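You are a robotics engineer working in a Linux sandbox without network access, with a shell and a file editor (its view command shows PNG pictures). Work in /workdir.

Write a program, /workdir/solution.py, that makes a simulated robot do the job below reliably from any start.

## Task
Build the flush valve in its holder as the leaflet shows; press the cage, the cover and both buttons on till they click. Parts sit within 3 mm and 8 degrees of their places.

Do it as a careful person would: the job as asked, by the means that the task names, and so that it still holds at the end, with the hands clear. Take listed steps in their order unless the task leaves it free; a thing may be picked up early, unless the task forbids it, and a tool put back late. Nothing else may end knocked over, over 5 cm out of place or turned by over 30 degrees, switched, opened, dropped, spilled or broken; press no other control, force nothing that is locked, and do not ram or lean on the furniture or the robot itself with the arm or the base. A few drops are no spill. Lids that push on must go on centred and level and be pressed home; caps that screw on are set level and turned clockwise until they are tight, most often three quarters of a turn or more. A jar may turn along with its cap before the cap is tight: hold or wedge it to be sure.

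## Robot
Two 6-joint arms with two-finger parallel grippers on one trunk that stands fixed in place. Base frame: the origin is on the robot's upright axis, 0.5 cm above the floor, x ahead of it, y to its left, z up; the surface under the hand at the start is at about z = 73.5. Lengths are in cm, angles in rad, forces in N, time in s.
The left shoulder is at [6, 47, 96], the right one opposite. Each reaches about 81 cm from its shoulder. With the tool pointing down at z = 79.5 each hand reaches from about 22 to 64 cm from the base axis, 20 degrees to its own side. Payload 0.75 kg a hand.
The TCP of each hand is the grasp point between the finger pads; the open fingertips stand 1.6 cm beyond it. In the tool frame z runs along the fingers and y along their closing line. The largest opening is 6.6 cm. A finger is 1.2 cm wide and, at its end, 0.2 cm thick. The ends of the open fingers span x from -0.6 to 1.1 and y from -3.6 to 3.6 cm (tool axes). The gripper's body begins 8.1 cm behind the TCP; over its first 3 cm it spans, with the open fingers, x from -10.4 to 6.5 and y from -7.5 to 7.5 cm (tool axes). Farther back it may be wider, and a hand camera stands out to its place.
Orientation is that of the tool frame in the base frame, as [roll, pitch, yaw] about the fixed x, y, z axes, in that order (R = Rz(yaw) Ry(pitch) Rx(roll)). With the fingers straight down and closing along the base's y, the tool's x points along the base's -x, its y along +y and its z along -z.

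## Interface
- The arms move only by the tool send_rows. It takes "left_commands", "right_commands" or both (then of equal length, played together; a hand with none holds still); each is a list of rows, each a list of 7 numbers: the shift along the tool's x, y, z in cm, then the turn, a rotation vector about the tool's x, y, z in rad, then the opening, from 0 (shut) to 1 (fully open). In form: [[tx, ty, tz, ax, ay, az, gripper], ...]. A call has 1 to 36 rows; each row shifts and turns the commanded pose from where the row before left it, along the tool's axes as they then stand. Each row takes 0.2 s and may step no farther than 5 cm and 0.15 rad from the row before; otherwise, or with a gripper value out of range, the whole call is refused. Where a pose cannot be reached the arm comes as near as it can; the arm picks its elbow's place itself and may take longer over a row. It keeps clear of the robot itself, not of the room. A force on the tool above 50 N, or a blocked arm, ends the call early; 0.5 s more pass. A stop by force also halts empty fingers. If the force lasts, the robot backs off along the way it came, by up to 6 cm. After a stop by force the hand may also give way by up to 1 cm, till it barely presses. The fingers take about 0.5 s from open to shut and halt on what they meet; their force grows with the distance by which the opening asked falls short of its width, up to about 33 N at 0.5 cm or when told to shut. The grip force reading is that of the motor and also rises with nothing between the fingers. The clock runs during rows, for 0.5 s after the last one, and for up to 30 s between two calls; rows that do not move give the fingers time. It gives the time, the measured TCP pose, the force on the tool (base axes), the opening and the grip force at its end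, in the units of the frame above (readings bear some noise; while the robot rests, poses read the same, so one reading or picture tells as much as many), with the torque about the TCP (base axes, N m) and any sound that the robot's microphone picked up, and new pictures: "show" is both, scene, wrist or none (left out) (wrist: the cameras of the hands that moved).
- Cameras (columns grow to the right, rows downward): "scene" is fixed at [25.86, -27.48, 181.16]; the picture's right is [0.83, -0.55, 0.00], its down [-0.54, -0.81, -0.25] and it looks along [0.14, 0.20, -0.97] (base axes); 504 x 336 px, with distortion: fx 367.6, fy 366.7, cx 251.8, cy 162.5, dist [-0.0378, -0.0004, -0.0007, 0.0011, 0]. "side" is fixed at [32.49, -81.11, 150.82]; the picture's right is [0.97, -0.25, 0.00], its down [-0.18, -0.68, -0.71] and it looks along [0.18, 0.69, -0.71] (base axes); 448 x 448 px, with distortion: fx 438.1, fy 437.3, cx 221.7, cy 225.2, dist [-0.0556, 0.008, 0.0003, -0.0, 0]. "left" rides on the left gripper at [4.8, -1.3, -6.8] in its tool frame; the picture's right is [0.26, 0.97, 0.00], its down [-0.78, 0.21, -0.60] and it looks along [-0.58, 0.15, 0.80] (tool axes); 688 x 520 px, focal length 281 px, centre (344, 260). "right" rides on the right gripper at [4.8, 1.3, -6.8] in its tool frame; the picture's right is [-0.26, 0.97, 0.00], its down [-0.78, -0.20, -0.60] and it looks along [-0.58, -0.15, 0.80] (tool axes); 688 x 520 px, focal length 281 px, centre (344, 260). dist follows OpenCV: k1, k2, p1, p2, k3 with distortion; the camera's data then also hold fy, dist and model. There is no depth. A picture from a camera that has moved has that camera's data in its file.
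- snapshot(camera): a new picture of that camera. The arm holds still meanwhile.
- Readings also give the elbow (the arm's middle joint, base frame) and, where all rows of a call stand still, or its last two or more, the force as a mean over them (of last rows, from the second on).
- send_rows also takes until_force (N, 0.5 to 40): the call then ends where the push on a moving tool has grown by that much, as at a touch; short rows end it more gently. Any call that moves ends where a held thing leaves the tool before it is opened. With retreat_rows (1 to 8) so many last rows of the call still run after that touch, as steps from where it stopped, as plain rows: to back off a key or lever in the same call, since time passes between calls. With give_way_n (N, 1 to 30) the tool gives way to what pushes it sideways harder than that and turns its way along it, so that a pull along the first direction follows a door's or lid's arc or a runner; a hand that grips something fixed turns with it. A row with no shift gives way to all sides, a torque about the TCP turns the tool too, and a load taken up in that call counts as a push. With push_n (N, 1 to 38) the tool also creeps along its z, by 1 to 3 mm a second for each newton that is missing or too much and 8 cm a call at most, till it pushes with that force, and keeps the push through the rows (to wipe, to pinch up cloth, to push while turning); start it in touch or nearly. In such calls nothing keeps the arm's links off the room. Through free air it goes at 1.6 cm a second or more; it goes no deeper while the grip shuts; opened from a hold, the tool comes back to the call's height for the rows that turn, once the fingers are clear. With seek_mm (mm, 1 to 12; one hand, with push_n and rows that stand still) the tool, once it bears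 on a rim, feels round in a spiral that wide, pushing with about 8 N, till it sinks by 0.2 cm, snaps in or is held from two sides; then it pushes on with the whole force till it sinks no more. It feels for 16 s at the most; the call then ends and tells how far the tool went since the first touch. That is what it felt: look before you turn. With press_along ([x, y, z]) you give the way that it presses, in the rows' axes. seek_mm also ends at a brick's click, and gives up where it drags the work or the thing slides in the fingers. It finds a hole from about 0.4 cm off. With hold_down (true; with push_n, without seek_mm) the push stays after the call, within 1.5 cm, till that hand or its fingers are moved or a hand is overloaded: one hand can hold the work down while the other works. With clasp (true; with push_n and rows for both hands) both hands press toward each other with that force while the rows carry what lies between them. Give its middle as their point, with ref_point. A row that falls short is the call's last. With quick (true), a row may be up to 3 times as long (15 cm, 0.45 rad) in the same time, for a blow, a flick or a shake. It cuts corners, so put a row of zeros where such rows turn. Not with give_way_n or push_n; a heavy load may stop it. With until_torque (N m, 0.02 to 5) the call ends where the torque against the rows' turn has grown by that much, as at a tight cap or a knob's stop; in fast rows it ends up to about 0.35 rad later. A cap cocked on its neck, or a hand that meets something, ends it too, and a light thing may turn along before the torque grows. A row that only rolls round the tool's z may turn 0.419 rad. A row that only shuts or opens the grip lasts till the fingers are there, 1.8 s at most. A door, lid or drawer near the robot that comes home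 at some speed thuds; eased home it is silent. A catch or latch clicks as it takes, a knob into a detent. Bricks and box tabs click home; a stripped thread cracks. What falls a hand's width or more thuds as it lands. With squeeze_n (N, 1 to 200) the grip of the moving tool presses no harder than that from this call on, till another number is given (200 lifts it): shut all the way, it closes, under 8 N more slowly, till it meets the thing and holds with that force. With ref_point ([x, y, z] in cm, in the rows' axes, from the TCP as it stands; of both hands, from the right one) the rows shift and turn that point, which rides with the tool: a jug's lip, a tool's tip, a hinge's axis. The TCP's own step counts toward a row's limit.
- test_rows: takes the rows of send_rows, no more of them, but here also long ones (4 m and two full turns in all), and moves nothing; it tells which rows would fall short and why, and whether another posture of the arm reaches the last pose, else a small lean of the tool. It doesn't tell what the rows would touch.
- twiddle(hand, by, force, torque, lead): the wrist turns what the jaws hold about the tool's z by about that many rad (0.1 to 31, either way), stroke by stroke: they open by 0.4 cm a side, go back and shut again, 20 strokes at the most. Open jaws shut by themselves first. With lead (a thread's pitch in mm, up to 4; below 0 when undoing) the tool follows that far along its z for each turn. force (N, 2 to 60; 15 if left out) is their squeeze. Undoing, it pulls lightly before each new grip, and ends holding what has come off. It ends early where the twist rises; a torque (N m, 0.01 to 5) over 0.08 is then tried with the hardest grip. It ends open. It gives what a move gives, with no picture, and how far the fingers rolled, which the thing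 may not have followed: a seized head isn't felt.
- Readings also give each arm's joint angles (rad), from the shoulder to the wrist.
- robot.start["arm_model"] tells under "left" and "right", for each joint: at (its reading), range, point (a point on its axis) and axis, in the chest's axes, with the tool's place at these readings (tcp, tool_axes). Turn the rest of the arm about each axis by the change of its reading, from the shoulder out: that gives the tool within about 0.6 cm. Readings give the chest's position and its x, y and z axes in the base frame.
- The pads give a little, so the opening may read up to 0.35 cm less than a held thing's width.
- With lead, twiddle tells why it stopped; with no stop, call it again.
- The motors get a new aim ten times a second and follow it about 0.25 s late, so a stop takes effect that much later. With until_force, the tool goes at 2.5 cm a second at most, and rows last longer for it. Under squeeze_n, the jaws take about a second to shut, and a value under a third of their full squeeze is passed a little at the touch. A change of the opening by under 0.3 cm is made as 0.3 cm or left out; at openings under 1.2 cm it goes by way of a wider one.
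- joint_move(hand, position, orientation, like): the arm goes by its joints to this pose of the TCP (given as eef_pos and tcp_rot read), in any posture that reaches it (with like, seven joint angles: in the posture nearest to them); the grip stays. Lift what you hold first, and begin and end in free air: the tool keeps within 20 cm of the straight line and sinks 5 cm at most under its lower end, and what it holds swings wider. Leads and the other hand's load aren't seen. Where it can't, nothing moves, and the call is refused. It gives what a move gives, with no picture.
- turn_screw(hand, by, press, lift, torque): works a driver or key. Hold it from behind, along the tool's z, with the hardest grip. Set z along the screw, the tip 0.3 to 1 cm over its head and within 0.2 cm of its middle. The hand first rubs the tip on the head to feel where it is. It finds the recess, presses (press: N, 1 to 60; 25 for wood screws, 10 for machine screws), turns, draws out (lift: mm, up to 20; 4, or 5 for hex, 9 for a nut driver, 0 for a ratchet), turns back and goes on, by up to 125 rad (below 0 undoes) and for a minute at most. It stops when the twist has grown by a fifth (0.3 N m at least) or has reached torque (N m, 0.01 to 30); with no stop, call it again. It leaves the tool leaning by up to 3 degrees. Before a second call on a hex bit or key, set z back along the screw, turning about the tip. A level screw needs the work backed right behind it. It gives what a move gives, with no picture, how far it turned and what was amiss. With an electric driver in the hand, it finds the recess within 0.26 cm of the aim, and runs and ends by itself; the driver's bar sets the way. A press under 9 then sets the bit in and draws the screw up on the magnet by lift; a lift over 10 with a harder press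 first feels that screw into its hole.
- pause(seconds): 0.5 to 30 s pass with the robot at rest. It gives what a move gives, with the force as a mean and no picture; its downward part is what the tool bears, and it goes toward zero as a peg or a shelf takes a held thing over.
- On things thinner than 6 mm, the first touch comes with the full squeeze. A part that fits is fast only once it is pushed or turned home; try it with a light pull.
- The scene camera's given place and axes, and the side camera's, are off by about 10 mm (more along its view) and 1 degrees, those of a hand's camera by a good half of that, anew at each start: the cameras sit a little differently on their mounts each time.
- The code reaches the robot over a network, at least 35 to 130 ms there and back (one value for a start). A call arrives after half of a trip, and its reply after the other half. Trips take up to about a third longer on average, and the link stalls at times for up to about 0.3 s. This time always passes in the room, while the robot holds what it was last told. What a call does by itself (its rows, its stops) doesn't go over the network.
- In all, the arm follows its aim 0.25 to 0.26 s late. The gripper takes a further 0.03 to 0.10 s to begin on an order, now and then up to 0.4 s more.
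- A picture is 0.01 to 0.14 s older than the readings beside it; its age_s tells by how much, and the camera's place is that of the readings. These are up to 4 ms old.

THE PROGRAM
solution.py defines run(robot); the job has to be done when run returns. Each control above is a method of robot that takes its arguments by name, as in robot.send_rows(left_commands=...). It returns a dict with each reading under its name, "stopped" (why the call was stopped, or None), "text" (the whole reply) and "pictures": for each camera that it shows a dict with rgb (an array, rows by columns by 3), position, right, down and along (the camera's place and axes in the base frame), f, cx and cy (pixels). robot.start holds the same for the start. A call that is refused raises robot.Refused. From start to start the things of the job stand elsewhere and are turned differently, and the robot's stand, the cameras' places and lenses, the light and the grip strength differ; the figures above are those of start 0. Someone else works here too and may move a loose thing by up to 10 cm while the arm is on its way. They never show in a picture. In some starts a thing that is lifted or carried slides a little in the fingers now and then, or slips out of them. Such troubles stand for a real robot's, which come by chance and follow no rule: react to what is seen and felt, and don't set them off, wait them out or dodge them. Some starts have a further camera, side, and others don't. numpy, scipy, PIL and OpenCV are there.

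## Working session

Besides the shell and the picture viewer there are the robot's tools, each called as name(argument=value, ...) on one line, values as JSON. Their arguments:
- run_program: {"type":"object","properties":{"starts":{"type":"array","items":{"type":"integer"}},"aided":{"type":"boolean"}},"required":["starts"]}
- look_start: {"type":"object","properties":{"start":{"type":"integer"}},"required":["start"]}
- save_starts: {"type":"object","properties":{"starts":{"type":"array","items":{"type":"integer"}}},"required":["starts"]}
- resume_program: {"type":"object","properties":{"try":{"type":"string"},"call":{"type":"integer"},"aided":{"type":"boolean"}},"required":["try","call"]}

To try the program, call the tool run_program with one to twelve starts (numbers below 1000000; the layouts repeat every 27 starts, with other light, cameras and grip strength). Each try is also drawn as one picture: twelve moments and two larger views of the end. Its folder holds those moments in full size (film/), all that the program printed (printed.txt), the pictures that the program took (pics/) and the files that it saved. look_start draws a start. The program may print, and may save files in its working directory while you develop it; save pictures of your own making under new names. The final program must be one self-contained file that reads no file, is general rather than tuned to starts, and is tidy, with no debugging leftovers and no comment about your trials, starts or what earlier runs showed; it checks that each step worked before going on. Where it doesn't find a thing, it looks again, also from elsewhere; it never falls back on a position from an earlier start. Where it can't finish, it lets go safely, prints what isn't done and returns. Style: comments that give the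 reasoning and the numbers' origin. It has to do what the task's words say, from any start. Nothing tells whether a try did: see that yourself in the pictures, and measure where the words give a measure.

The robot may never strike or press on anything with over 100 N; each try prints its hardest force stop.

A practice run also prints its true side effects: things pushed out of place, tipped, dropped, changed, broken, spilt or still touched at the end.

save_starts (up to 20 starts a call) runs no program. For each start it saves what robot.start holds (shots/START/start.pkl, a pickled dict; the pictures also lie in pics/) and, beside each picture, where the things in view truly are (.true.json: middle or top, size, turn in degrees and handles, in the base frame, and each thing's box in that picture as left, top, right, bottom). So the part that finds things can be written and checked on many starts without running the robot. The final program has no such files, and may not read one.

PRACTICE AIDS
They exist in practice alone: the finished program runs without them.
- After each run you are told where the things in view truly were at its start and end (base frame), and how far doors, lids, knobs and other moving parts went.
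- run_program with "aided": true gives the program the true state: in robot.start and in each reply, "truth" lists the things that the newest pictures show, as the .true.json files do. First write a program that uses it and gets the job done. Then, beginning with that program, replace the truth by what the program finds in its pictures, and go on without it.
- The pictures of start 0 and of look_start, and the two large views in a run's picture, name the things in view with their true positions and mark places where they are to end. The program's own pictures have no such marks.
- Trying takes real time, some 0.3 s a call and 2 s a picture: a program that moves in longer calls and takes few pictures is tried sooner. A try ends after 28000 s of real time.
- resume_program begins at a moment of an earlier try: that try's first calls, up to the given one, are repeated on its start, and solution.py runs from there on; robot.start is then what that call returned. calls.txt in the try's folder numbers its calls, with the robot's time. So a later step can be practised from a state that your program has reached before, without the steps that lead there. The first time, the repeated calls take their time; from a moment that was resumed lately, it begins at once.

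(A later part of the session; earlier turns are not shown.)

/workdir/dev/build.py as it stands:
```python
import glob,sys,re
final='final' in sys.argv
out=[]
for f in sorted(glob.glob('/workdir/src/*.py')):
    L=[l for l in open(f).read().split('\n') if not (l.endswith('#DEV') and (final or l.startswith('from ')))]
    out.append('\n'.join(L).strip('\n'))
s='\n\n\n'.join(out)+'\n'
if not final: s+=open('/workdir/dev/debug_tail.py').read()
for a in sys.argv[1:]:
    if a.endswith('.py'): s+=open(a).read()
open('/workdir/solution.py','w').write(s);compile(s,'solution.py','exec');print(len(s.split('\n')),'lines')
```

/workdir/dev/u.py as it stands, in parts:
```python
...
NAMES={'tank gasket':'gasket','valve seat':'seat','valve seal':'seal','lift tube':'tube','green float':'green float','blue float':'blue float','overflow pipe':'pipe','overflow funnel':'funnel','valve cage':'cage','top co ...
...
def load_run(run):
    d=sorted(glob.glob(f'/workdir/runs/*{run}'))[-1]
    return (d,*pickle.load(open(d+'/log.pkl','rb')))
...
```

```bash
cd /workdir && cat > dev/tr.py <<'E'
from u import *
import sys
d,S,C=load_run(sys.argv[1]);a,b=map(int,sys.argv[2:4])
for s in S:
    if a<=s['call']<=b:
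        t={NAMES.get(k,k):v for k,v in s['truth'].items()}
        print(s['call'],s['n'],*[f"{k} {np.array(t[k]['centre'])} {t[k].get('tilt')}" for k in sys.argv[4:]])
E
dev/py dev/tr.py 033_start243 440 480 seat cover; W=110 dev/lg 033_start243 445 470 '#'; echo; dev/py dev/tr.py 033_start275 445 475 seat funnel; W=110 dev/lg 033_start275 448 470 '#'; echo; dev/py dev/tr.py 034_start303 535 575 funnel 'big button'; W=110 dev/lg 034_start303 535 565 '#'
```

```text
442 164 seat [49.4 -9.5 81.7] 0 cover [ 49.6 -10.1  90.2] 0
443 165 seat [49.4 -9.5 81.7] 0 cover [ 49.6 -10.1  90.2] 0
445 166 seat [49.4 -9.5 81.8] 1 cover [49.6 -9.7 89.9] 1
446 167 seat [49.4 -9.4 81.8] 1 cover [49.6 -9.7 89.9] 1
456 168 seat [49.5 -9.5 81.7] 0 cover [49.6 -9.6 88.6] 1
457 169 seat [49.5 -9.5 81.7] 0 cover [49.6 -9.6 88.6] 1
459 170 seat [49.4 -9.3 82.8] 3 cover [49.2 -9.3 89.7] 0
460 171 seat [49.4 -9.3 82.8] 3 cover [49.2 -9.3 89.7] 1
466 172 seat [49.4 -9.5 81.7] 0 cover [49.4 -9.6 88.4] 1
467 173 seat [49.4 -9.5 81.7] 0 cover [49.4 -9.6 88.4] 1
476 174 seat [49.4 -9.5 81.7] 0 cover [49.5 -9.6 88.4] 1
477 175 seat [49.4 -9.5 81.7] 0 cover [49.5 -9.6 88.4] 1
446 error [1.5 1.6 16.7 -0.1 0.1 0.1] [1.4 1.7 16.8 -0.3 0. 0.3]
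450 settle 3 [-0.5 1.9 1. ] [-0.2 0.2 -0.3] drift [0.7 0.2 -0.4 0. 0.2 0.1]
451 sink 0 [-0.5 2.4 5.3 0.6 0.2 -0. ] [0.7, -1.4, 4.2] 5.29
452 sink 2 [-1. 3. 4.3 0.8 0.4 0.2] [1.1, -1.1, 8.8] 5.29
453 sink 4 [0.2 2. 3.5 0.5 0.2 0.2] [-0.3, -2.6, 8.3] 5.29
454 sink 4 [0.2 1.9 3.5 0.4 0.2 0.3] [1.0, -0.9, 8.7] 5.29
457 error [0.3 1.9 3.3 0.5 0. 0.4] [0.7 1.4 2.7 0.6 -0.6 0.1]
460 error [-2.2 -2.4 13.9 -0.2 -0.9 -0.1] [-1.9 -2.6 15. -0.3 -0.3 -0.1]
461 settle 1 [0.1 -0.2 -1.6] [-0.1 0. 0.1] drift [0.5 -0.1 -0.2 0. -0.1 0. ]
462 sink 0 [0.9 -0.7 2.7 0. 0.2 0.1] [-2.8, -3.0, 1.1] 5.29
463 sink 0 [0.4 1.7 2.7 0.3 0.2 -0.1] [-5.0, -5.6, 0.1] 5.29
464 sink 4 [0.8 1.5 2.2 0.3 0.1 0. ] [-1.4, -2.3, 6.8] 5.29
467 error [0.9 1. 2.2 0.2 -0.1 -0. ] [0.5 1.1 1.5 -0.2 -0.4 0.1]
468 sink 0 [0.3 1.9 1.8 0.5 0.1 0.4] [0.2, -1.7, 6.9] 5.29
469 sink 4 [0.7 1.7 1.8 0.6 0.2 0.1] [0.0, -1.9, 11.1] 5.29
470 sink 8 [0.7 1.5 1.5 0.4 -0.1 0.3] [-2.6, -3.4, 8.7] 5.29

447 173 seat [47.4  7.5 82.2] 0 funnel [47.7  4.4 93.3] 1
448 174 seat [47.4  7.5 82.2] 0 funnel [47.7  4.4 93.3] 1
457 175 seat [47.4  7.5 82.2] 0 funnel [47.9  4.5 92.1] 2
458 176 seat [47.4  7.5 82.2] 0 funnel [47.9  4.5 92.1] 2
460 177 seat [47.4  7.4 83.2] 1 funnel [47.8  4.4 93.1] 1
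461 178 seat [47.4  7.4 83.2] 1 funnel [47.8  4.4 93.1] 1
470 179 seat [47.4  7.5 82.2] 0 funnel [47.8  4.5 91.8] 2
471 180 seat [47.4  7.5 82.2] 0 funnel [47.8  4.5 91.8] 2
448 error [-0.3 1. 20.7 0.1 -0. 0. ] [-0.5 0.8 20.9 0. 0.1 -0. ]
452 settle 3 [0.9 -0.1 3.5] [-0. 0.1 0.3] drift [-0.1 -0.3 0.1 0.1 0.2 0.1]
453 sink 0 [-0.3 -0.6 7.8 -0.2 -0.3 -0. ] [0.9, 0.1, 4.5] 4.00
454 sink 0 [-0.1 -1. 7.8 -0.5 -0.1 -0. ] [0.4, -1.5, 3.0] 4.00
455 sink 4 [-0.2 -1. 7.8 -0.3 -0.1 -0. ] [-5.6, -6.5, 5.1] 4.00
458 error [-0.2 -2. 8. -0.2 -0. -0. ] [-0.9 -1.4 8.4 0.4 0.9 -0. ]
461 error [-1. 1.3 17.3 0.8 1.3 -0. ] [-0.8 0.9 17.8 -0. 0.5 0. ]
464 settle 3 [-0.1 -0.1 -0.6] [-0. 0. 0.3] drift [-0.1 -0.6 -0.3 0. 0.2 0.3]
465 sink 0 [0.5 -0.2 10.7 -0.2 -0.2 -0. ] [-1.0, 0.6, 1.6] 4.00
466 sink 2 [-0.1 -0.8 8.2 -0.4 -0.3 -0. ] [1.1, 0.1, 2.3] 4.00
467 sink 3 [-1.6 -0.7 7.5 -0.3 0.3 0. ] [-6.1, -5.0, 1.1] 4.00
468 sink 4 [-0.8 -0.3 3.8 0.1 0.1 -0. ] [-2.0, -2.4, 0.3] 4.00
470 in hand change [0.8 -0.9 -0.4 -1.7 -1.7 0. ] 4.00

547 196 funnel [49.8 -8.6 90.7] 3 big button [50.4 -2.8 88.9] 3
548 197 funnel [49.8 -8.6 90.7] 3 big button [50.4 -2.8 88.9] 3
552 198 funnel [49.4 -9.3 90.4] 0 big button [49.9 -3.4 88.9] 0
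553 199 funnel [49.4 -9.3 90.4] 0 big button [49.9 -3.4 88.9] 0
555 200 funnel [49.4 -9.3 90.4] 0 big button [49.9 -3.4 88.9] 0
560 201 funnel [49.4 -9.3 90.4] 0 big button [49.9 -3.4 88.9] 0
565 202 funnel [49.4 -9.3 90.4] 0 big button [49.9 -3.4 88.9] 0
568 203 funnel [49.4 -9.3 90.4] 0 big button [49.9 -3.4 88.9] 0
569 204 funnel [49.4 -9.3 90.4] 0 big button [49.9 -3.4 88.9] 0
572 205 funnel [49.4 -9.3 90.4] 0 big button [49.9 -3.4 88.9] 0
573 206 funnel [49.4 -9.3 90.4] 0 big button [49.9 -3.4 88.9] 0
535 sink 5 [-1. 1.2 4.1 0.5 0.1 0.1] [-6.3, -6.4, 4.3] 3.16
536 sink 9 [-0.9 1.1 4. 0.5 0.1 0.1] [5.2, 4.9, 7.4] 3.16
537 sink 12 [-0.2 0.2 4. 0.4 0.3 -0.2] [7.5, 7.1, 9.8] 3.16
538 sink 16 [0.1 0.1 2.7 -0.2 0.1 0. ] [-5.1, -4.2, 16.8] 3.16
539 sink 16 [1.4 0.3 0.7 0. -0.1 0.1] [4.6, 5.3, 13.7] 3.16
540 sink 16 [-0.1 0.8 0.6 0.4 0.3 -0. ] [4.1, 3.4, 16.6] 3.16
541 sink 20 [-1.7 1. 0.3 0.4 0.5 0. ] [1.2, 0.2, 20.6] 3.16
542 sink 24 [-1.8 1.1 -0.6 0.5 0.3 0. ] [4.0, 4.7, 24.9] 3.16
543 sink 24 [0.7 0.2 -1.3 0.1 0.1 -0.1] [4.1, 4.0, 24.1] 3.16
544 sink 24 [1. 0.1 -1.3 0.1 -0.1 -0. ] [-7.2, -6.8, 21.2] 3.16
545 !! {'heard': 'snap'}
545 sink 27 [-1.1 1.3 -2.5 0.2 0.2 0. ] [-3.6, -3.1, 24.2] 3.16
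547 in hand change [-0.2 -0.1 0.6 -0.2 1.6 -2.1] 3.16
548 error [-2.5 2.2 -1.8 0.3 0.5 -0.1] [-1.9 2.9 -0.4 0.2 2.7 -2. ]
553 placed [6.1 7.3] [0.2 0.6 -1.1 1.6 4.3 1.1]
553 == small button
553 plan small button right tilt 25 stops 0 costs 0.40 2.54
558 settle 2 [0.8 0.5 0.9] [0. -0.1 0. ] drift [-0.2 -0.4 0.4 -1. -0.1 0.1]
562 settle 2 [0.1 -0.6 0.2] [0.1 -0.2 -0.2] drift [-0.3 -0.5 0.6 -1.5 -0.4 0.5]
563 gap 3.16 expected 3.21 24.20
565 in hand change [-0.5 -0.1 -0. 0.2 -2. 0.1] 3.16
```

```bash
cd /workdir && cp -r src bak/src_036 && python3 dev/build.py final && python3 dev/lint.py; grep -nE "DEV|note\(|truth|open\(|pickle|start [0-9]|trial|runs?\b.*show|TODO|debug" solution.py | head; head -40 solution.py; cp solution.py bak/final_036.py
```

```text
2432 lines
longest [115, 115, 115, 115, 115, 115, 115, 116, 116, 116, 116, 116, 116, 116, 116, 117, 117, 117, 117, 117, 118, 118, 118, 118, 119, 119, 120, 120, 120, 120]
334:        """How strongly each expected edge shows at each of its trial pixels (edges x trials x 2)."""
"""Builds the flush valve in its holder, part by part in the leaflet's order.

The parts fit within about a millimetre, while an arm's readings are off by several. So all
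is steered by the two hands' cameras:

1. Survey. The hands look over the table. Each part is recognised by laying a model of its
   shape on a picture's edges, and one Kalman filter learns from all views where the parts
   lie, how large the kit is, and by how much the arms and cameras are off.
2. Fetch. A planner picks the hand and grip that suit both where a part lies and where it
   goes. If no grip does, the part is set down on the way and taken differently.
3. Fit. The other hand's camera watches from the side while the part is lined up, led in and
   pressed home. The cage, the cover and the buttons are pressed until they click.
4. Check. Both cameras measure how the part sits before the next one is begun. After any
   setback the hands are emptied, and the part is looked for anew and tried again.
"""
import collections
import contextlib
import functools
import itertools

import cv2
import numpy as np
from scipy.spatial import ConvexHull, KDTree
from scipy.spatial.transform import Rotation

# ---------------------------------------------------------------------------
# Frames. A pose is a 4 x 4 matrix; lengths are in cm and angles in rad.
# Most helpers also take stacks of their arguments.
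# ---------------------------------------------------------------------------
DEG = np.pi / 180
UP = np.array([0.0, 0.0, 1.0])


def rot(axis, angle):
    i, j = (axis + 1) % 3, (axis + 2) % 3
    R = np.zeros(np.shape(angle) + (3, 3))
    R[..., axis, axis] = 1
    R[..., i, i] = R[..., j, j] = np.cos(angle)
    R[..., j, i] = np.sin(angle)
    R[..., i, j] = -R[..., j, i]
```

run_program(starts=[14,15,16,17,18,19,20,21,22,23,24,25])

```text
start 14: the program ran to its end; ended at 998 s after 680 calls; force stops 0; side effects: none; picture: runs/036_start14/film.png
truly, at the start (base frame, cm): tank gasket middle [47.3, 20.6, 74.3], turned 43.0 degrees; valve seat middle [55.3, 38.5, 79.6], turned 18.0 degrees; valve seal middle [41.6, 48.7, 74.4], turned -78.0 degrees; lift tube middle [30.2, 18.0, 77.4], turned -71.0 degrees; green float middle [34.8, 8.7, 74.8], turned 17.0 degrees; blue float middle [55.6, 11.3, 75.2], turned 19.0 degrees; overflow pipe middle [53.2, -14.9, 79.7], turned -67.0 degrees; overflow funnel middle [44.1, -34.0, 75.2], turned 65.0 degrees; valve cage middle [62.5, -24.3, 76.4], turned 27.0 degrees; top cover middle [41.6, -11.0, 75.0], turned -5.0 degrees; big button middle [19.6, -10.5, 74.5], turned 141.0 degrees; small button middle [29.6, -17.2, 74.5], turned 82.0 degrees
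truly, at the end (base frame, cm): tank gasket middle [47.4, 9.7, 77.6], turned 89.0 degrees; valve seat middle [47.4, 7.7, 81.7], turned -91.0 degrees; valve seal middle [47.4, 9.6, 79.7], turned -80.0 degrees; lift tube middle [47.5, 9.5, 83.1], turned -148.0 degrees; green float middle [47.5, 9.6, 81.7], turned -75.0 degrees; blue float middle [47.5, 9.5, 84.0], turned -8.0 degrees; overflow pipe middle [47.3, 4.6, 84.5], turned 58.0 degrees; overflow funnel middle [47.2, 4.6, 90.6], turned 149.0 degrees; valve cage middle [47.4, 9.6, 83.0], turned -136.0 degrees; top cover middle [47.4, 7.5, 87.9], turned -92.0 degrees; big button middle [47.5, 10.5, 89.0], turned 88.0 degrees; small button middle [47.4, 8.3, 89.0], turned 88.0 degrees
gasket: it isn't between the fingers
big button: no grip reaches it
big button: no grip reaches it
big button: no grip reaches it
big button: it isn't between the fingers
The valve is built.

start 15: the program ran to its end; ended at 894 s after 641 calls; force stops 0; side effects: none; picture: runs/036_start15/film.png
truly, at the start (base frame, cm): tank gasket middle [62.0, 16.0, 74.7], turned -55.0 degrees; valve seat middle [56.4, 43.4, 79.7], turned 138.0 degrees; valve seal middle [44.5, 58.7, 74.8], turned 18.0 degrees; lift tube middle [49.8, 29.9, 77.7], turned -8.0 degrees; green float middle [39.2, 50.7, 75.2], turned 123.0 degrees; blue float middle [44.4, 37.4, 75.6], turned 112.0 degrees; overflow pipe middle [52.9, 1.4, 79.9], turned -62.0 degrees; overflow funnel middle [51.6, -22.5, 75.6], turned 32.0 degrees; valve cage middle [30.9, 19.6, 76.7], turned 144.0 degrees; top cover middle [37.0, -10.4, 75.3], turned -102.0 degrees; big button middle [66.3, -28.4, 74.9], turned 18.0 degrees; small button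 middle [40.7, 2.9, 74.9], turned -126.0 degrees
truly, at the end (base frame, cm): tank gasket middle [49.8, 15.7, 77.9], turned -62.0 degrees; valve seat middle [50.0, 13.9, 81.8], turned -82.0 degrees; valve seal middle [49.7, 15.7, 79.9], turned -42.0 degrees; lift tube middle [49.8, 15.7, 83.2], turned 130.0 degrees; green float middle [49.7, 15.7, 81.8], turned 130.0 degrees; blue float middle [49.7, 15.7, 84.0], turned -20.0 degrees; overflow pipe middle [50.4, 10.9, 84.5], turned 16.0 degrees; overflow funnel middle [50.3, 10.9, 90.3], turned -14.0 degrees; valve cage middle [49.7, 15.7, 83.1], turned -128.0 degrees; top cover middle [50.0, 13.7, 87.8], turned -82.0 degrees; big button middle [49.6, 16.5, 88.9], turned -81.0 degrees; small button middle [49.9, 14.5, 88.9], turned -81.0 degrees
The valve is built.

start 16: the program ran to its end; ended at 829 s after 615 calls; force stops 0; side effects: none; picture: runs/036_start16/film.png
truly, at the start (base frame, cm): tank gasket middle [34.0, 29.2, 74.1], turned 155.0 degrees; valve seat middle [32.8, 11.9, 79.4], turned -47.0 degrees; valve seal middle [68.6, 30.9, 74.2], turned 160.0 degrees; lift tube middle [55.9, 31.6, 77.2], turned -7.0 degrees; green float middle [45.7, 19.2, 74.6], turned -164.0 degrees; blue float middle [41.4, 36.1, 75.0], turned -157.0 degrees; overflow pipe middle [67.5, -17.1, 79.6], turned -54.0 degrees; overflow funnel middle [49.2, -8.5, 75.0], turned 4.0 degrees; valve cage middle [60.5, -41.4, 76.2], turned 120.0 degrees; top cover middle [41.1, -32.3, 74.8], turned 161.0 degrees; big button middle [48.3, -19.8, 74.3], turned -110.0 degrees; small button middle [40.1, -15.0, 74.3], turned -6.0 degrees
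truly, at the end (base frame, cm): tank gasket middle [47.4, 5.5, 77.4], turned -40.0 degrees; valve seat middle [47.6, 3.5, 81.5], turned -84.0 degrees; valve seal middle [47.4, 5.4, 79.5], turned 137.0 degrees; lift tube middle [47.4, 5.3, 83.0], turned 10.0 degrees; green float middle [47.4, 5.3, 81.5], turned 179.0 degrees; blue float middle [47.4, 5.3, 83.9], turned -78.0 degrees; overflow pipe middle [47.9, 0.4, 84.3], turned 49.0 degrees; overflow funnel middle [47.9, 0.4, 90.4], turned -86.0 degrees; valve cage middle [47.4, 5.4, 82.9], turned -130.0 degrees; top cover middle [47.6, 3.4, 87.8], turned -85.0 degrees; big button middle [47.3, 6.3, 88.9], turned -87.0 degrees; small button middle [47.5, 4.1, 88.9], turned 95.0 degrees
The valve is built.

start 17: the program ran to its end; ended at 847 s after 603 calls; force stops 0; side effects: none; picture: runs/036_start17/film.png
truly, at the start (base frame, cm): tank gasket middle [56.6, -8.1, 73.5], turned -142.0 degrees; valve seat middle [37.3, 24.9, 78.6], turned -147.0 degrees; valve seal middle [27.7, -4.6, 73.6], turned 172.0 degrees; lift tube middle [33.1, 36.8, 76.5], turned -138.0 degrees; green float middle [47.6, 12.3, 74.0], turned 6.0 degrees; blue float middle [70.6, 30.1, 74.4], turned -174.0 degrees; overflow pipe middle [49.2, -22.9, 78.8], turned -52.0 degrees; overflow funnel middle [58.9, -20.9, 74.4], turned 24.0 degrees; valve cage middle [71.9, -30.1, 75.5], turned -42.0 degrees; top cover middle [40.7, -6.1, 74.1], turned 74.0 degrees; big button middle [59.2, -36.9, 73.7], turned 80.0 degrees; small button middle [28.9, -21.3, 73.7], turned 116.0 degrees
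truly, at the end (base frame, cm): tank gasket middle [52.9, 4.2, 76.7], turned -96.0 degrees; valve seat middle [53.0, 2.3, 80.6], turned -87.0 degrees; valve seal middle [52.9, 4.2, 78.7], turned -145.0 degrees; lift tube middle [52.9, 4.2, 82.1], turned 138.0 degrees; green float middle [53.0, 4.1, 80.7], turned 48.0 degrees; blue float middle [52.9, 4.1, 82.9], turned 158.0 degrees; overflow pipe middle [53.1, -0.7, 83.4], turned -78.0 degrees; overflow funnel middle [53.0, -0.6, 89.3], turned 134.0 degrees; valve cage middle [52.9, 4.2, 82.0], turned -132.0 degrees; top cover middle [53.0, 2.2, 86.7], turned -87.0 degrees; big button middle [52.8, 5.1, 87.8], turned 93.0 degrees; small button middle [52.9, 3.0, 87.8], turned 91.0 degrees
The valve is built.

start 18: the program ran to its end; ended at 853 s after 616 calls; force stops 0; side effects: none; picture: runs/036_start18/film.png
truly, at the start (base frame, cm): tank gasket middle [44.0, -15.7, 74.3], turned -126.0 degrees; valve seat middle [66.7, 28.7, 79.4], turned -106.0 degrees; valve seal middle [54.8, 11.2, 74.4], turned 30.0 degrees; lift tube middle [36.4, 14.6, 77.3], turned 73.0 degrees; green float middle [64.0, 9.2, 74.8], turned 116.0 degrees; blue float middle [51.0, 36.6, 75.2], turned -15.0 degrees; overflow pipe middle [57.5, -22.9, 79.6], turned -69.0 degrees; overflow funnel middle [30.1, -19.4, 75.2], turned 22.0 degrees; valve cage middle [54.4, -14.4, 76.3], turned -58.0 degrees; top cover middle [38.3, 3.7, 74.9], turned 71.0 degrees; big button middle [32.6, -25.6, 74.5], turned -175.0 degrees; small button middle [36.4, -32.5, 74.5], turned -90.0 degrees
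truly, at the end (base frame, cm): tank gasket middle [52.9, 2.3, 77.5], turned -22.0 degrees; valve seat middle [52.8, 0.4, 81.5], turned -94.0 degrees; valve seal middle [52.9, 2.3, 79.6], turned 37.0 degrees; lift tube middle [52.9, 2.3, 82.9], turned 22.0 degrees; green float middle [52.9, 2.2, 81.5], turned 88.0 degrees; blue float middle [52.9, 2.3, 83.8], turned -27.0 degrees; overflow pipe middle [52.5, -2.6, 84.3], turned 33.0 degrees; overflow funnel middle [52.5, -2.7, 90.2], turned -30.0 degrees; valve cage middle [52.9, 2.3, 82.8], turned 132.0 degrees; top cover middle [52.8, 0.3, 87.6], turned -94.0 degrees; big button middle [53.0, 3.2, 88.7], turned 87.0 degrees; small button middle [52.8, 1.1, 88.7], turned -93.0 degrees
The valve is built.

start 19: the program ran to its end; ended at 990 s after 677 calls; force stops 0; side effects: none; picture: runs/036_start19/film.png
truly, at the start (base frame, cm): tank gasket middle [39.2, 7.9, 74.7], turned -20.0 degrees; valve seat middle [27.9, 28.3, 79.9], turned -156.0 degrees; valve seal middle [39.1, 16.9, 74.8], turned -69.0 degrees; lift tube middle [60.0, 35.0, 77.8], turned -21.0 degrees; green float middle [58.2, 20.9, 75.2], turned 44.0 degrees; blue float middle [49.4, 14.1, 75.6], turned -72.0 degrees; overflow pipe middle [48.3, -22.0, 80.1], turned -59.0 degrees; overflow funnel middle [38.2, -14.7, 75.6], turned -174.0 degrees; valve cage middle [55.1, -13.6, 76.7], turned 25.0 degrees; top cover middle [67.6, -39.9, 75.3], turned 78.0 degrees; big button middle [56.6, -27.8, 74.9], turned -59.0 degrees; small button middle [40.1, -4.4, 74.9], turned -155.0 degrees
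truly, at the end (base frame, cm): tank gasket middle [50.9, 3.8, 78.0], turned -61.0 degrees; valve seat middle [51.1, 1.9, 82.0], turned -83.0 degrees; valve seal middle [51.0, 3.8, 80.0], turned -179.0 degrees; lift tube middle [50.9, 3.8, 83.5], turned -11.0 degrees; green float middle [50.9, 3.8, 82.1], turned 54.0 degrees; blue float middle [50.9, 3.7, 84.4], turned -26.0 degrees; overflow pipe middle [51.6, -1.1, 84.8], turned -54.0 degrees; overflow funnel middle [51.6, -1.1, 90.9], turned 130.0 degrees; valve cage middle [50.9, 3.8, 83.4], turned 52.0 degrees; top cover middle [51.2, 1.8, 88.3], turned -83.0 degrees; big button middle [50.8, 4.7, 89.4], turned -84.0 degrees; small button middle [51.1, 2.6, 89.4], turned -83.0 degrees
cage: it isn't between the fingers
The valve is built.

start 20: the program ran to its end; ended at 820 s after 598 calls; force stops 0; side effects: none; picture: runs/036_start20/film.png
truly, at the start (base frame, cm): tank gasket middle [34.1, 6.1, 74.2], turned -33.0 degrees; valve seat middle [57.6, 30.1, 79.4], turned 112.0 degrees; valve seal middle [61.5, -7.5, 74.3], turned 46.0 degrees; lift tube middle [38.9, -5.6, 77.3], turned -137.0 degrees; green float middle [41.9, 16.8, 74.7], turned 39.0 degrees; blue float middle [44.5, 6.9, 75.1], turned 161.0 degrees; overflow pipe middle [59.8, -33.2, 79.6], turned -114.0 degrees; overflow funnel middle [45.8, -31.1, 75.1], turned 46.0 degrees; valve cage middle [57.5, -23.5, 76.2], turned -142.0 degrees; top cover middle [32.4, -28.9, 74.8], turned -87.0 degrees; big button middle [40.9, -21.2, 74.4], turned 84.0 degrees; small button middle [37.8, -13.3, 74.4], turned 122.0 degrees
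truly, at the end (base frame, cm): tank gasket middle [49.2, -5.6, 77.5], turned -49.0 degrees; valve seat middle [49.1, -7.4, 81.5], turned -94.0 degrees; valve seal middle [49.3, -5.6, 79.5], turned 68.0 degrees; lift tube middle [49.3, -5.6, 82.9], turned -55.0 degrees; green float middle [49.2, -5.5, 81.5], turned -7.0 degrees; blue float middle [49.2, -5.5, 83.8], turned 160.0 degrees; overflow pipe middle [48.9, -10.5, 84.3], turned -78.0 degrees; overflow funnel middle [48.9, -10.5, 90.3], turned -22.0 degrees; valve cage middle [49.3, -5.5, 82.8], turned -48.0 degrees; top cover middle [49.1, -7.5, 87.7], turned -94.0 degrees; big button middle [49.3, -4.6, 88.8], turned 86.0 degrees; small button middle [49.2, -6.8, 88.8], turned -94.0 degrees
The valve is built.

start 21: the program ran to its end; ended at 899 s after 632 calls; force stops 0; side effects: none; picture: runs/036_start21/film.png
truly, at the start (base frame, cm): tank gasket middle [60.0, 32.8, 74.7], turned 127.0 degrees; valve seat middle [27.7, 23.3, 79.8], turned -116.0 degrees; valve seal middle [32.9, 41.4, 74.8], turned 31.0 degrees; lift tube middle [48.5, 22.6, 77.7], turned -152.0 degrees; green float middle [77.7, 33.4, 75.2], turned 169.0 degrees; blue float middle [54.4, 44.5, 75.6], turned -73.0 degrees; overflow pipe middle [46.9, -10.2, 80.0], turned -119.0 degrees; overflow funnel middle [36.1, 12.6, 75.6], turned 14.0 degrees; valve cage middle [62.9, -5.1, 76.7], turned 46.0 degrees; top cover middle [54.2, -34.8, 75.4], turned -74.0 degrees; big button middle [31.7, -18.2, 74.9], turned -14.0 degrees; small button middle [53.1, -6.9, 74.9], turned -110.0 degrees
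truly, at the end (base frame, cm): tank gasket middle [50.8, 8.3, 77.9], turned 104.0 degrees; valve seat middle [50.8, 6.4, 81.9], turned -92.0 degrees; valve seal middle [50.8, 8.3, 79.9], turned 54.0 degrees; lift tube middle [50.8, 8.3, 83.3], turned 110.0 degrees; green float middle [50.8, 8.3, 81.9], turned 102.0 degrees; blue float middle [50.8, 8.3, 84.2], turned 170.0 degrees; overflow pipe middle [50.6, 3.4, 84.6], turned -148.0 degrees; overflow funnel middle [50.5, 3.4, 90.5], turned -36.0 degrees; valve cage middle [50.8, 8.3, 83.2], turned -136.0 degrees; top cover middle [50.7, 6.3, 88.0], turned -92.0 degrees; big button middle [50.8, 9.2, 89.1], turned -93.0 degrees; small button middle [50.8, 7.1, 89.1], turned -92.0 degrees
The valve is built.

start 22: the program ran to its end; ended at 908 s after 658 calls; force stops 0; side effects: none; picture: runs/036_start22/film.png
truly, at the start (base frame, cm): tank gasket middle [41.4, 10.0, 74.5], turned 172.0 degrees; valve seat middle [41.2, 28.1, 79.7], turned -97.0 degrees; valve seal middle [65.7, -7.2, 74.6], turned -145.0 degrees; lift tube middle [44.5, 18.6, 77.6], turned 89.0 degrees; green float middle [53.8, 24.7, 75.0], turned -105.0 degrees; blue float middle [53.5, 36.7, 75.4], turned 68.0 degrees; overflow pipe middle [48.2, -27.7, 79.9], turned -59.0 degrees; overflow funnel middle [41.9, -17.8, 75.4], turned 126.0 degrees; valve cage middle [62.1, 11.8, 76.5], turned -134.0 degrees; top cover middle [36.9, -5.8, 75.2], turned 128.0 degrees; big button middle [45.6, -42.2, 74.7], turned 61.0 degrees; small button middle [59.9, -6.5, 74.7], turned 14.0 degrees
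truly, at the end (base frame, cm): tank gasket middle [51.6, 4.0, 77.8], turned 117.0 degrees; valve seat middle [51.8, 2.1, 81.8], turned -85.0 degrees; valve seal middle [51.6, 3.9, 79.7], turned -92.0 degrees; lift tube middle [51.6, 3.9, 83.3], turned 28.0 degrees; green float middle [51.6, 3.9, 81.8], turned -152.0 degrees; blue float middle [51.6, 4.0, 84.1], turned -66.0 degrees; overflow pipe middle [52.1, -1.0, 84.6], turned 81.0 degrees; overflow funnel middle [52.1, -1.0, 90.6], turned -177.0 degrees; valve cage middle [51.6, 4.0, 83.1], turned 51.0 degrees; top cover middle [51.8, 2.0, 88.0], turned -84.0 degrees; big button middle [51.5, 4.9, 89.1], turned 97.0 degrees; small button middle [51.7, 2.7, 89.1], turned -84.0 degrees
The valve is built.

start 23: the program ran to its end; ended at 744 s after 534 calls; force stops 0; side effects: none; picture: runs/036_start23/film.png
truly, at the start (base frame, cm): tank gasket middle [39.2, 31.4, 74.7], turned 109.0 degrees; valve seat middle [55.4, 46.0, 79.8], turned -148.0 degrees; valve seal middle [39.5, 49.5, 74.8], turned -39.0 degrees; lift tube middle [58.4, 21.1, 77.7], turned 3.0 degrees; green float middle [48.4, -0.9, 75.2], turned 29.0 degrees; blue float middle [59.3, 35.6, 75.6], turned -161.0 degrees; overflow pipe middle [60.3, -8.1, 80.0], turned -106.0 degrees; overflow funnel middle [60.3, -27.2, 75.6], turned 109.0 degrees; valve cage middle [31.8, 11.4, 76.7], turned -139.0 degrees; top cover middle [45.7, -13.5, 75.3], turned 77.0 degrees; big button middle [64.5, 5.8, 74.9], turned -73.0 degrees; small button middle [60.6, -16.1, 74.9], turned 163.0 degrees
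truly, at the end (base frame, cm): tank gasket middle [52.0, 13.4, 77.9], turned -135.0 degrees; valve seat middle [52.0, 11.4, 81.9], turned -91.0 degrees; valve seal middle [52.0, 13.2, 79.9], turned -42.0 degrees; lift tube middle [52.0, 13.3, 83.3], turned 2.0 degrees; green float middle [52.0, 13.3, 81.9], turned -68.0 degrees; blue float middle [52.1, 13.3, 84.1], turned 134.0 degrees; overflow pipe middle [51.9, 8.4, 84.6], turned -14.0 degrees; overflow funnel middle [51.9, 8.5, 90.5], turned 64.0 degrees; valve cage middle [52.0, 13.3, 83.2], turned 44.0 degrees; top cover middle [52.0, 11.3, 87.9], turned -92.0 degrees; big button middle [64.5, 5.8, 74.9], turned -73.0 degrees; small button middle [60.6, -16.1, 74.9], turned 163.0 degrees
big button: no grip reaches it
big button: no grip reaches it
big button: no grip reaches it
big button: no grip reaches it
big button: no grip reaches it
big button: no grip reaches it
big button: no grip reaches it
big button: no grip reaches it
big button: no grip reaches it
big button: no grip reaches it
big button: no grip reaches it
big button: no grip reaches it
big button: no grip reaches it
big button: no grip reaches it
big button: no grip reaches it
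big button: no grip reaches it
Not fitted: big button, small button

start 24: the program ran to its end; ended at 937 s after 662 calls; force stops 0; side effects: none; picture: runs/036_start24/film.png
truly, at the start (base frame, cm): tank gasket middle [30.2, 12.1, 74.2], turned -13.0 degrees; valve seat middle [48.6, 34.5, 79.4], turned -60.0 degrees; valve seal middle [59.0, 11.9, 74.2], turned -11.0 degrees; lift tube middle [60.6, 5.8, 77.3], turned 17.0 degrees; green float middle [47.2, 44.1, 74.6], turned 19.0 degrees; blue float middle [40.4, 16.1, 75.0], turned 91.0 degrees; overflow pipe middle [66.7, -22.5, 79.6], turned -66.0 degrees; overflow funnel middle [61.6, -35.4, 75.0], turned -3.0 degrees; valve cage middle [50.5, -40.0, 76.2], turned -152.0 degrees; top cover middle [52.4, -25.7, 74.8], turned 80.0 degrees; big button middle [55.0, -14.0, 74.4], turned 112.0 degrees; small button middle [44.3, -34.6, 74.4], turned -20.0 degrees; valve leaflet middle [75.4, 7.4, 87.5], turned -86.0 degrees
truly, at the end (base frame, cm): tank gasket middle [51.2, 3.2, 77.5], turned 74.0 degrees; valve seat middle [51.3, 1.2, 81.6], turned -88.0 degrees; valve seal middle [51.2, 3.2, 79.5], turned -28.0 degrees; lift tube middle [51.2, 3.1, 83.1], turned 10.0 degrees; green float middle [51.1, 3.2, 81.6], turned -108.0 degrees; overflow pipe middle [51.4, -1.9, 84.4], turned 53.0 degrees; overflow funnel middle [51.4, -2.0, 90.6], turned 76.0 degrees; valve cage middle [51.2, 3.2, 83.0], turned -133.0 degrees; top cover middle [51.3, 1.1, 87.9], turned -88.0 degrees; big button middle [51.2, 4.1, 89.1], turned 91.0 degrees; small button middle [51.3, 1.9, 89.1], turned -91.0 degrees
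The valve is built.

start 25: the program ran to its end; ended at 826 s after 611 calls; force stops 0; side effects: none; picture: runs/036_start25/film.png
truly, at the start (base frame, cm): tank gasket middle [43.9, 19.4, 74.1], turned 178.0 degrees; valve seat middle [69.6, 43.9, 79.2], turned 89.0 degrees; valve seal middle [39.9, 9.0, 74.2], turned -4.0 degrees; lift tube middle [46.5, 37.2, 77.1], turned 155.0 degrees; green float middle [62.0, 16.6, 74.6], turned 98.0 degrees; blue float middle [36.4, 39.4, 74.9], turned -13.0 degrees; overflow pipe middle [55.0, -16.4, 79.4], turned -103.0 degrees; overflow funnel middle [62.5, -13.0, 74.9], turned 91.0 degrees; valve cage middle [32.9, 7.0, 76.1], turned 46.0 degrees; top cover middle [54.0, -4.4, 74.7], turned 99.0 degrees; big button middle [63.3, -20.8, 74.3], turned 92.0 degrees; small button middle [45.0, -9.6, 74.3], turned 112.0 degrees
truly, at the end (base frame, cm): tank gasket middle [49.8, 11.3, 77.3], turned -106.0 degrees; valve seat middle [50.0, 9.5, 81.3], turned -84.0 degrees; valve seal middle [49.9, 11.3, 79.3], turned 6.0 degrees; lift tube middle [49.9, 11.3, 82.7], turned 71.0 degrees; green float middle [49.9, 11.3, 81.3], turned 63.0 degrees; blue float middle [49.8, 11.4, 83.5], turned -136.0 degrees; overflow pipe middle [50.4, 6.4, 84.0], turned -95.0 degrees; overflow funnel middle [50.4, 6.5, 90.0], turned 167.0 degrees; valve cage middle [49.8, 11.3, 82.6], turned 52.0 degrees; top cover middle [50.1, 9.4, 87.4], turned -83.0 degrees; big button middle [49.7, 12.2, 88.5], turned 96.0 degrees; small button middle [50.0, 10.1, 88.5], turned 95.0 degrees
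The valve is built.
```

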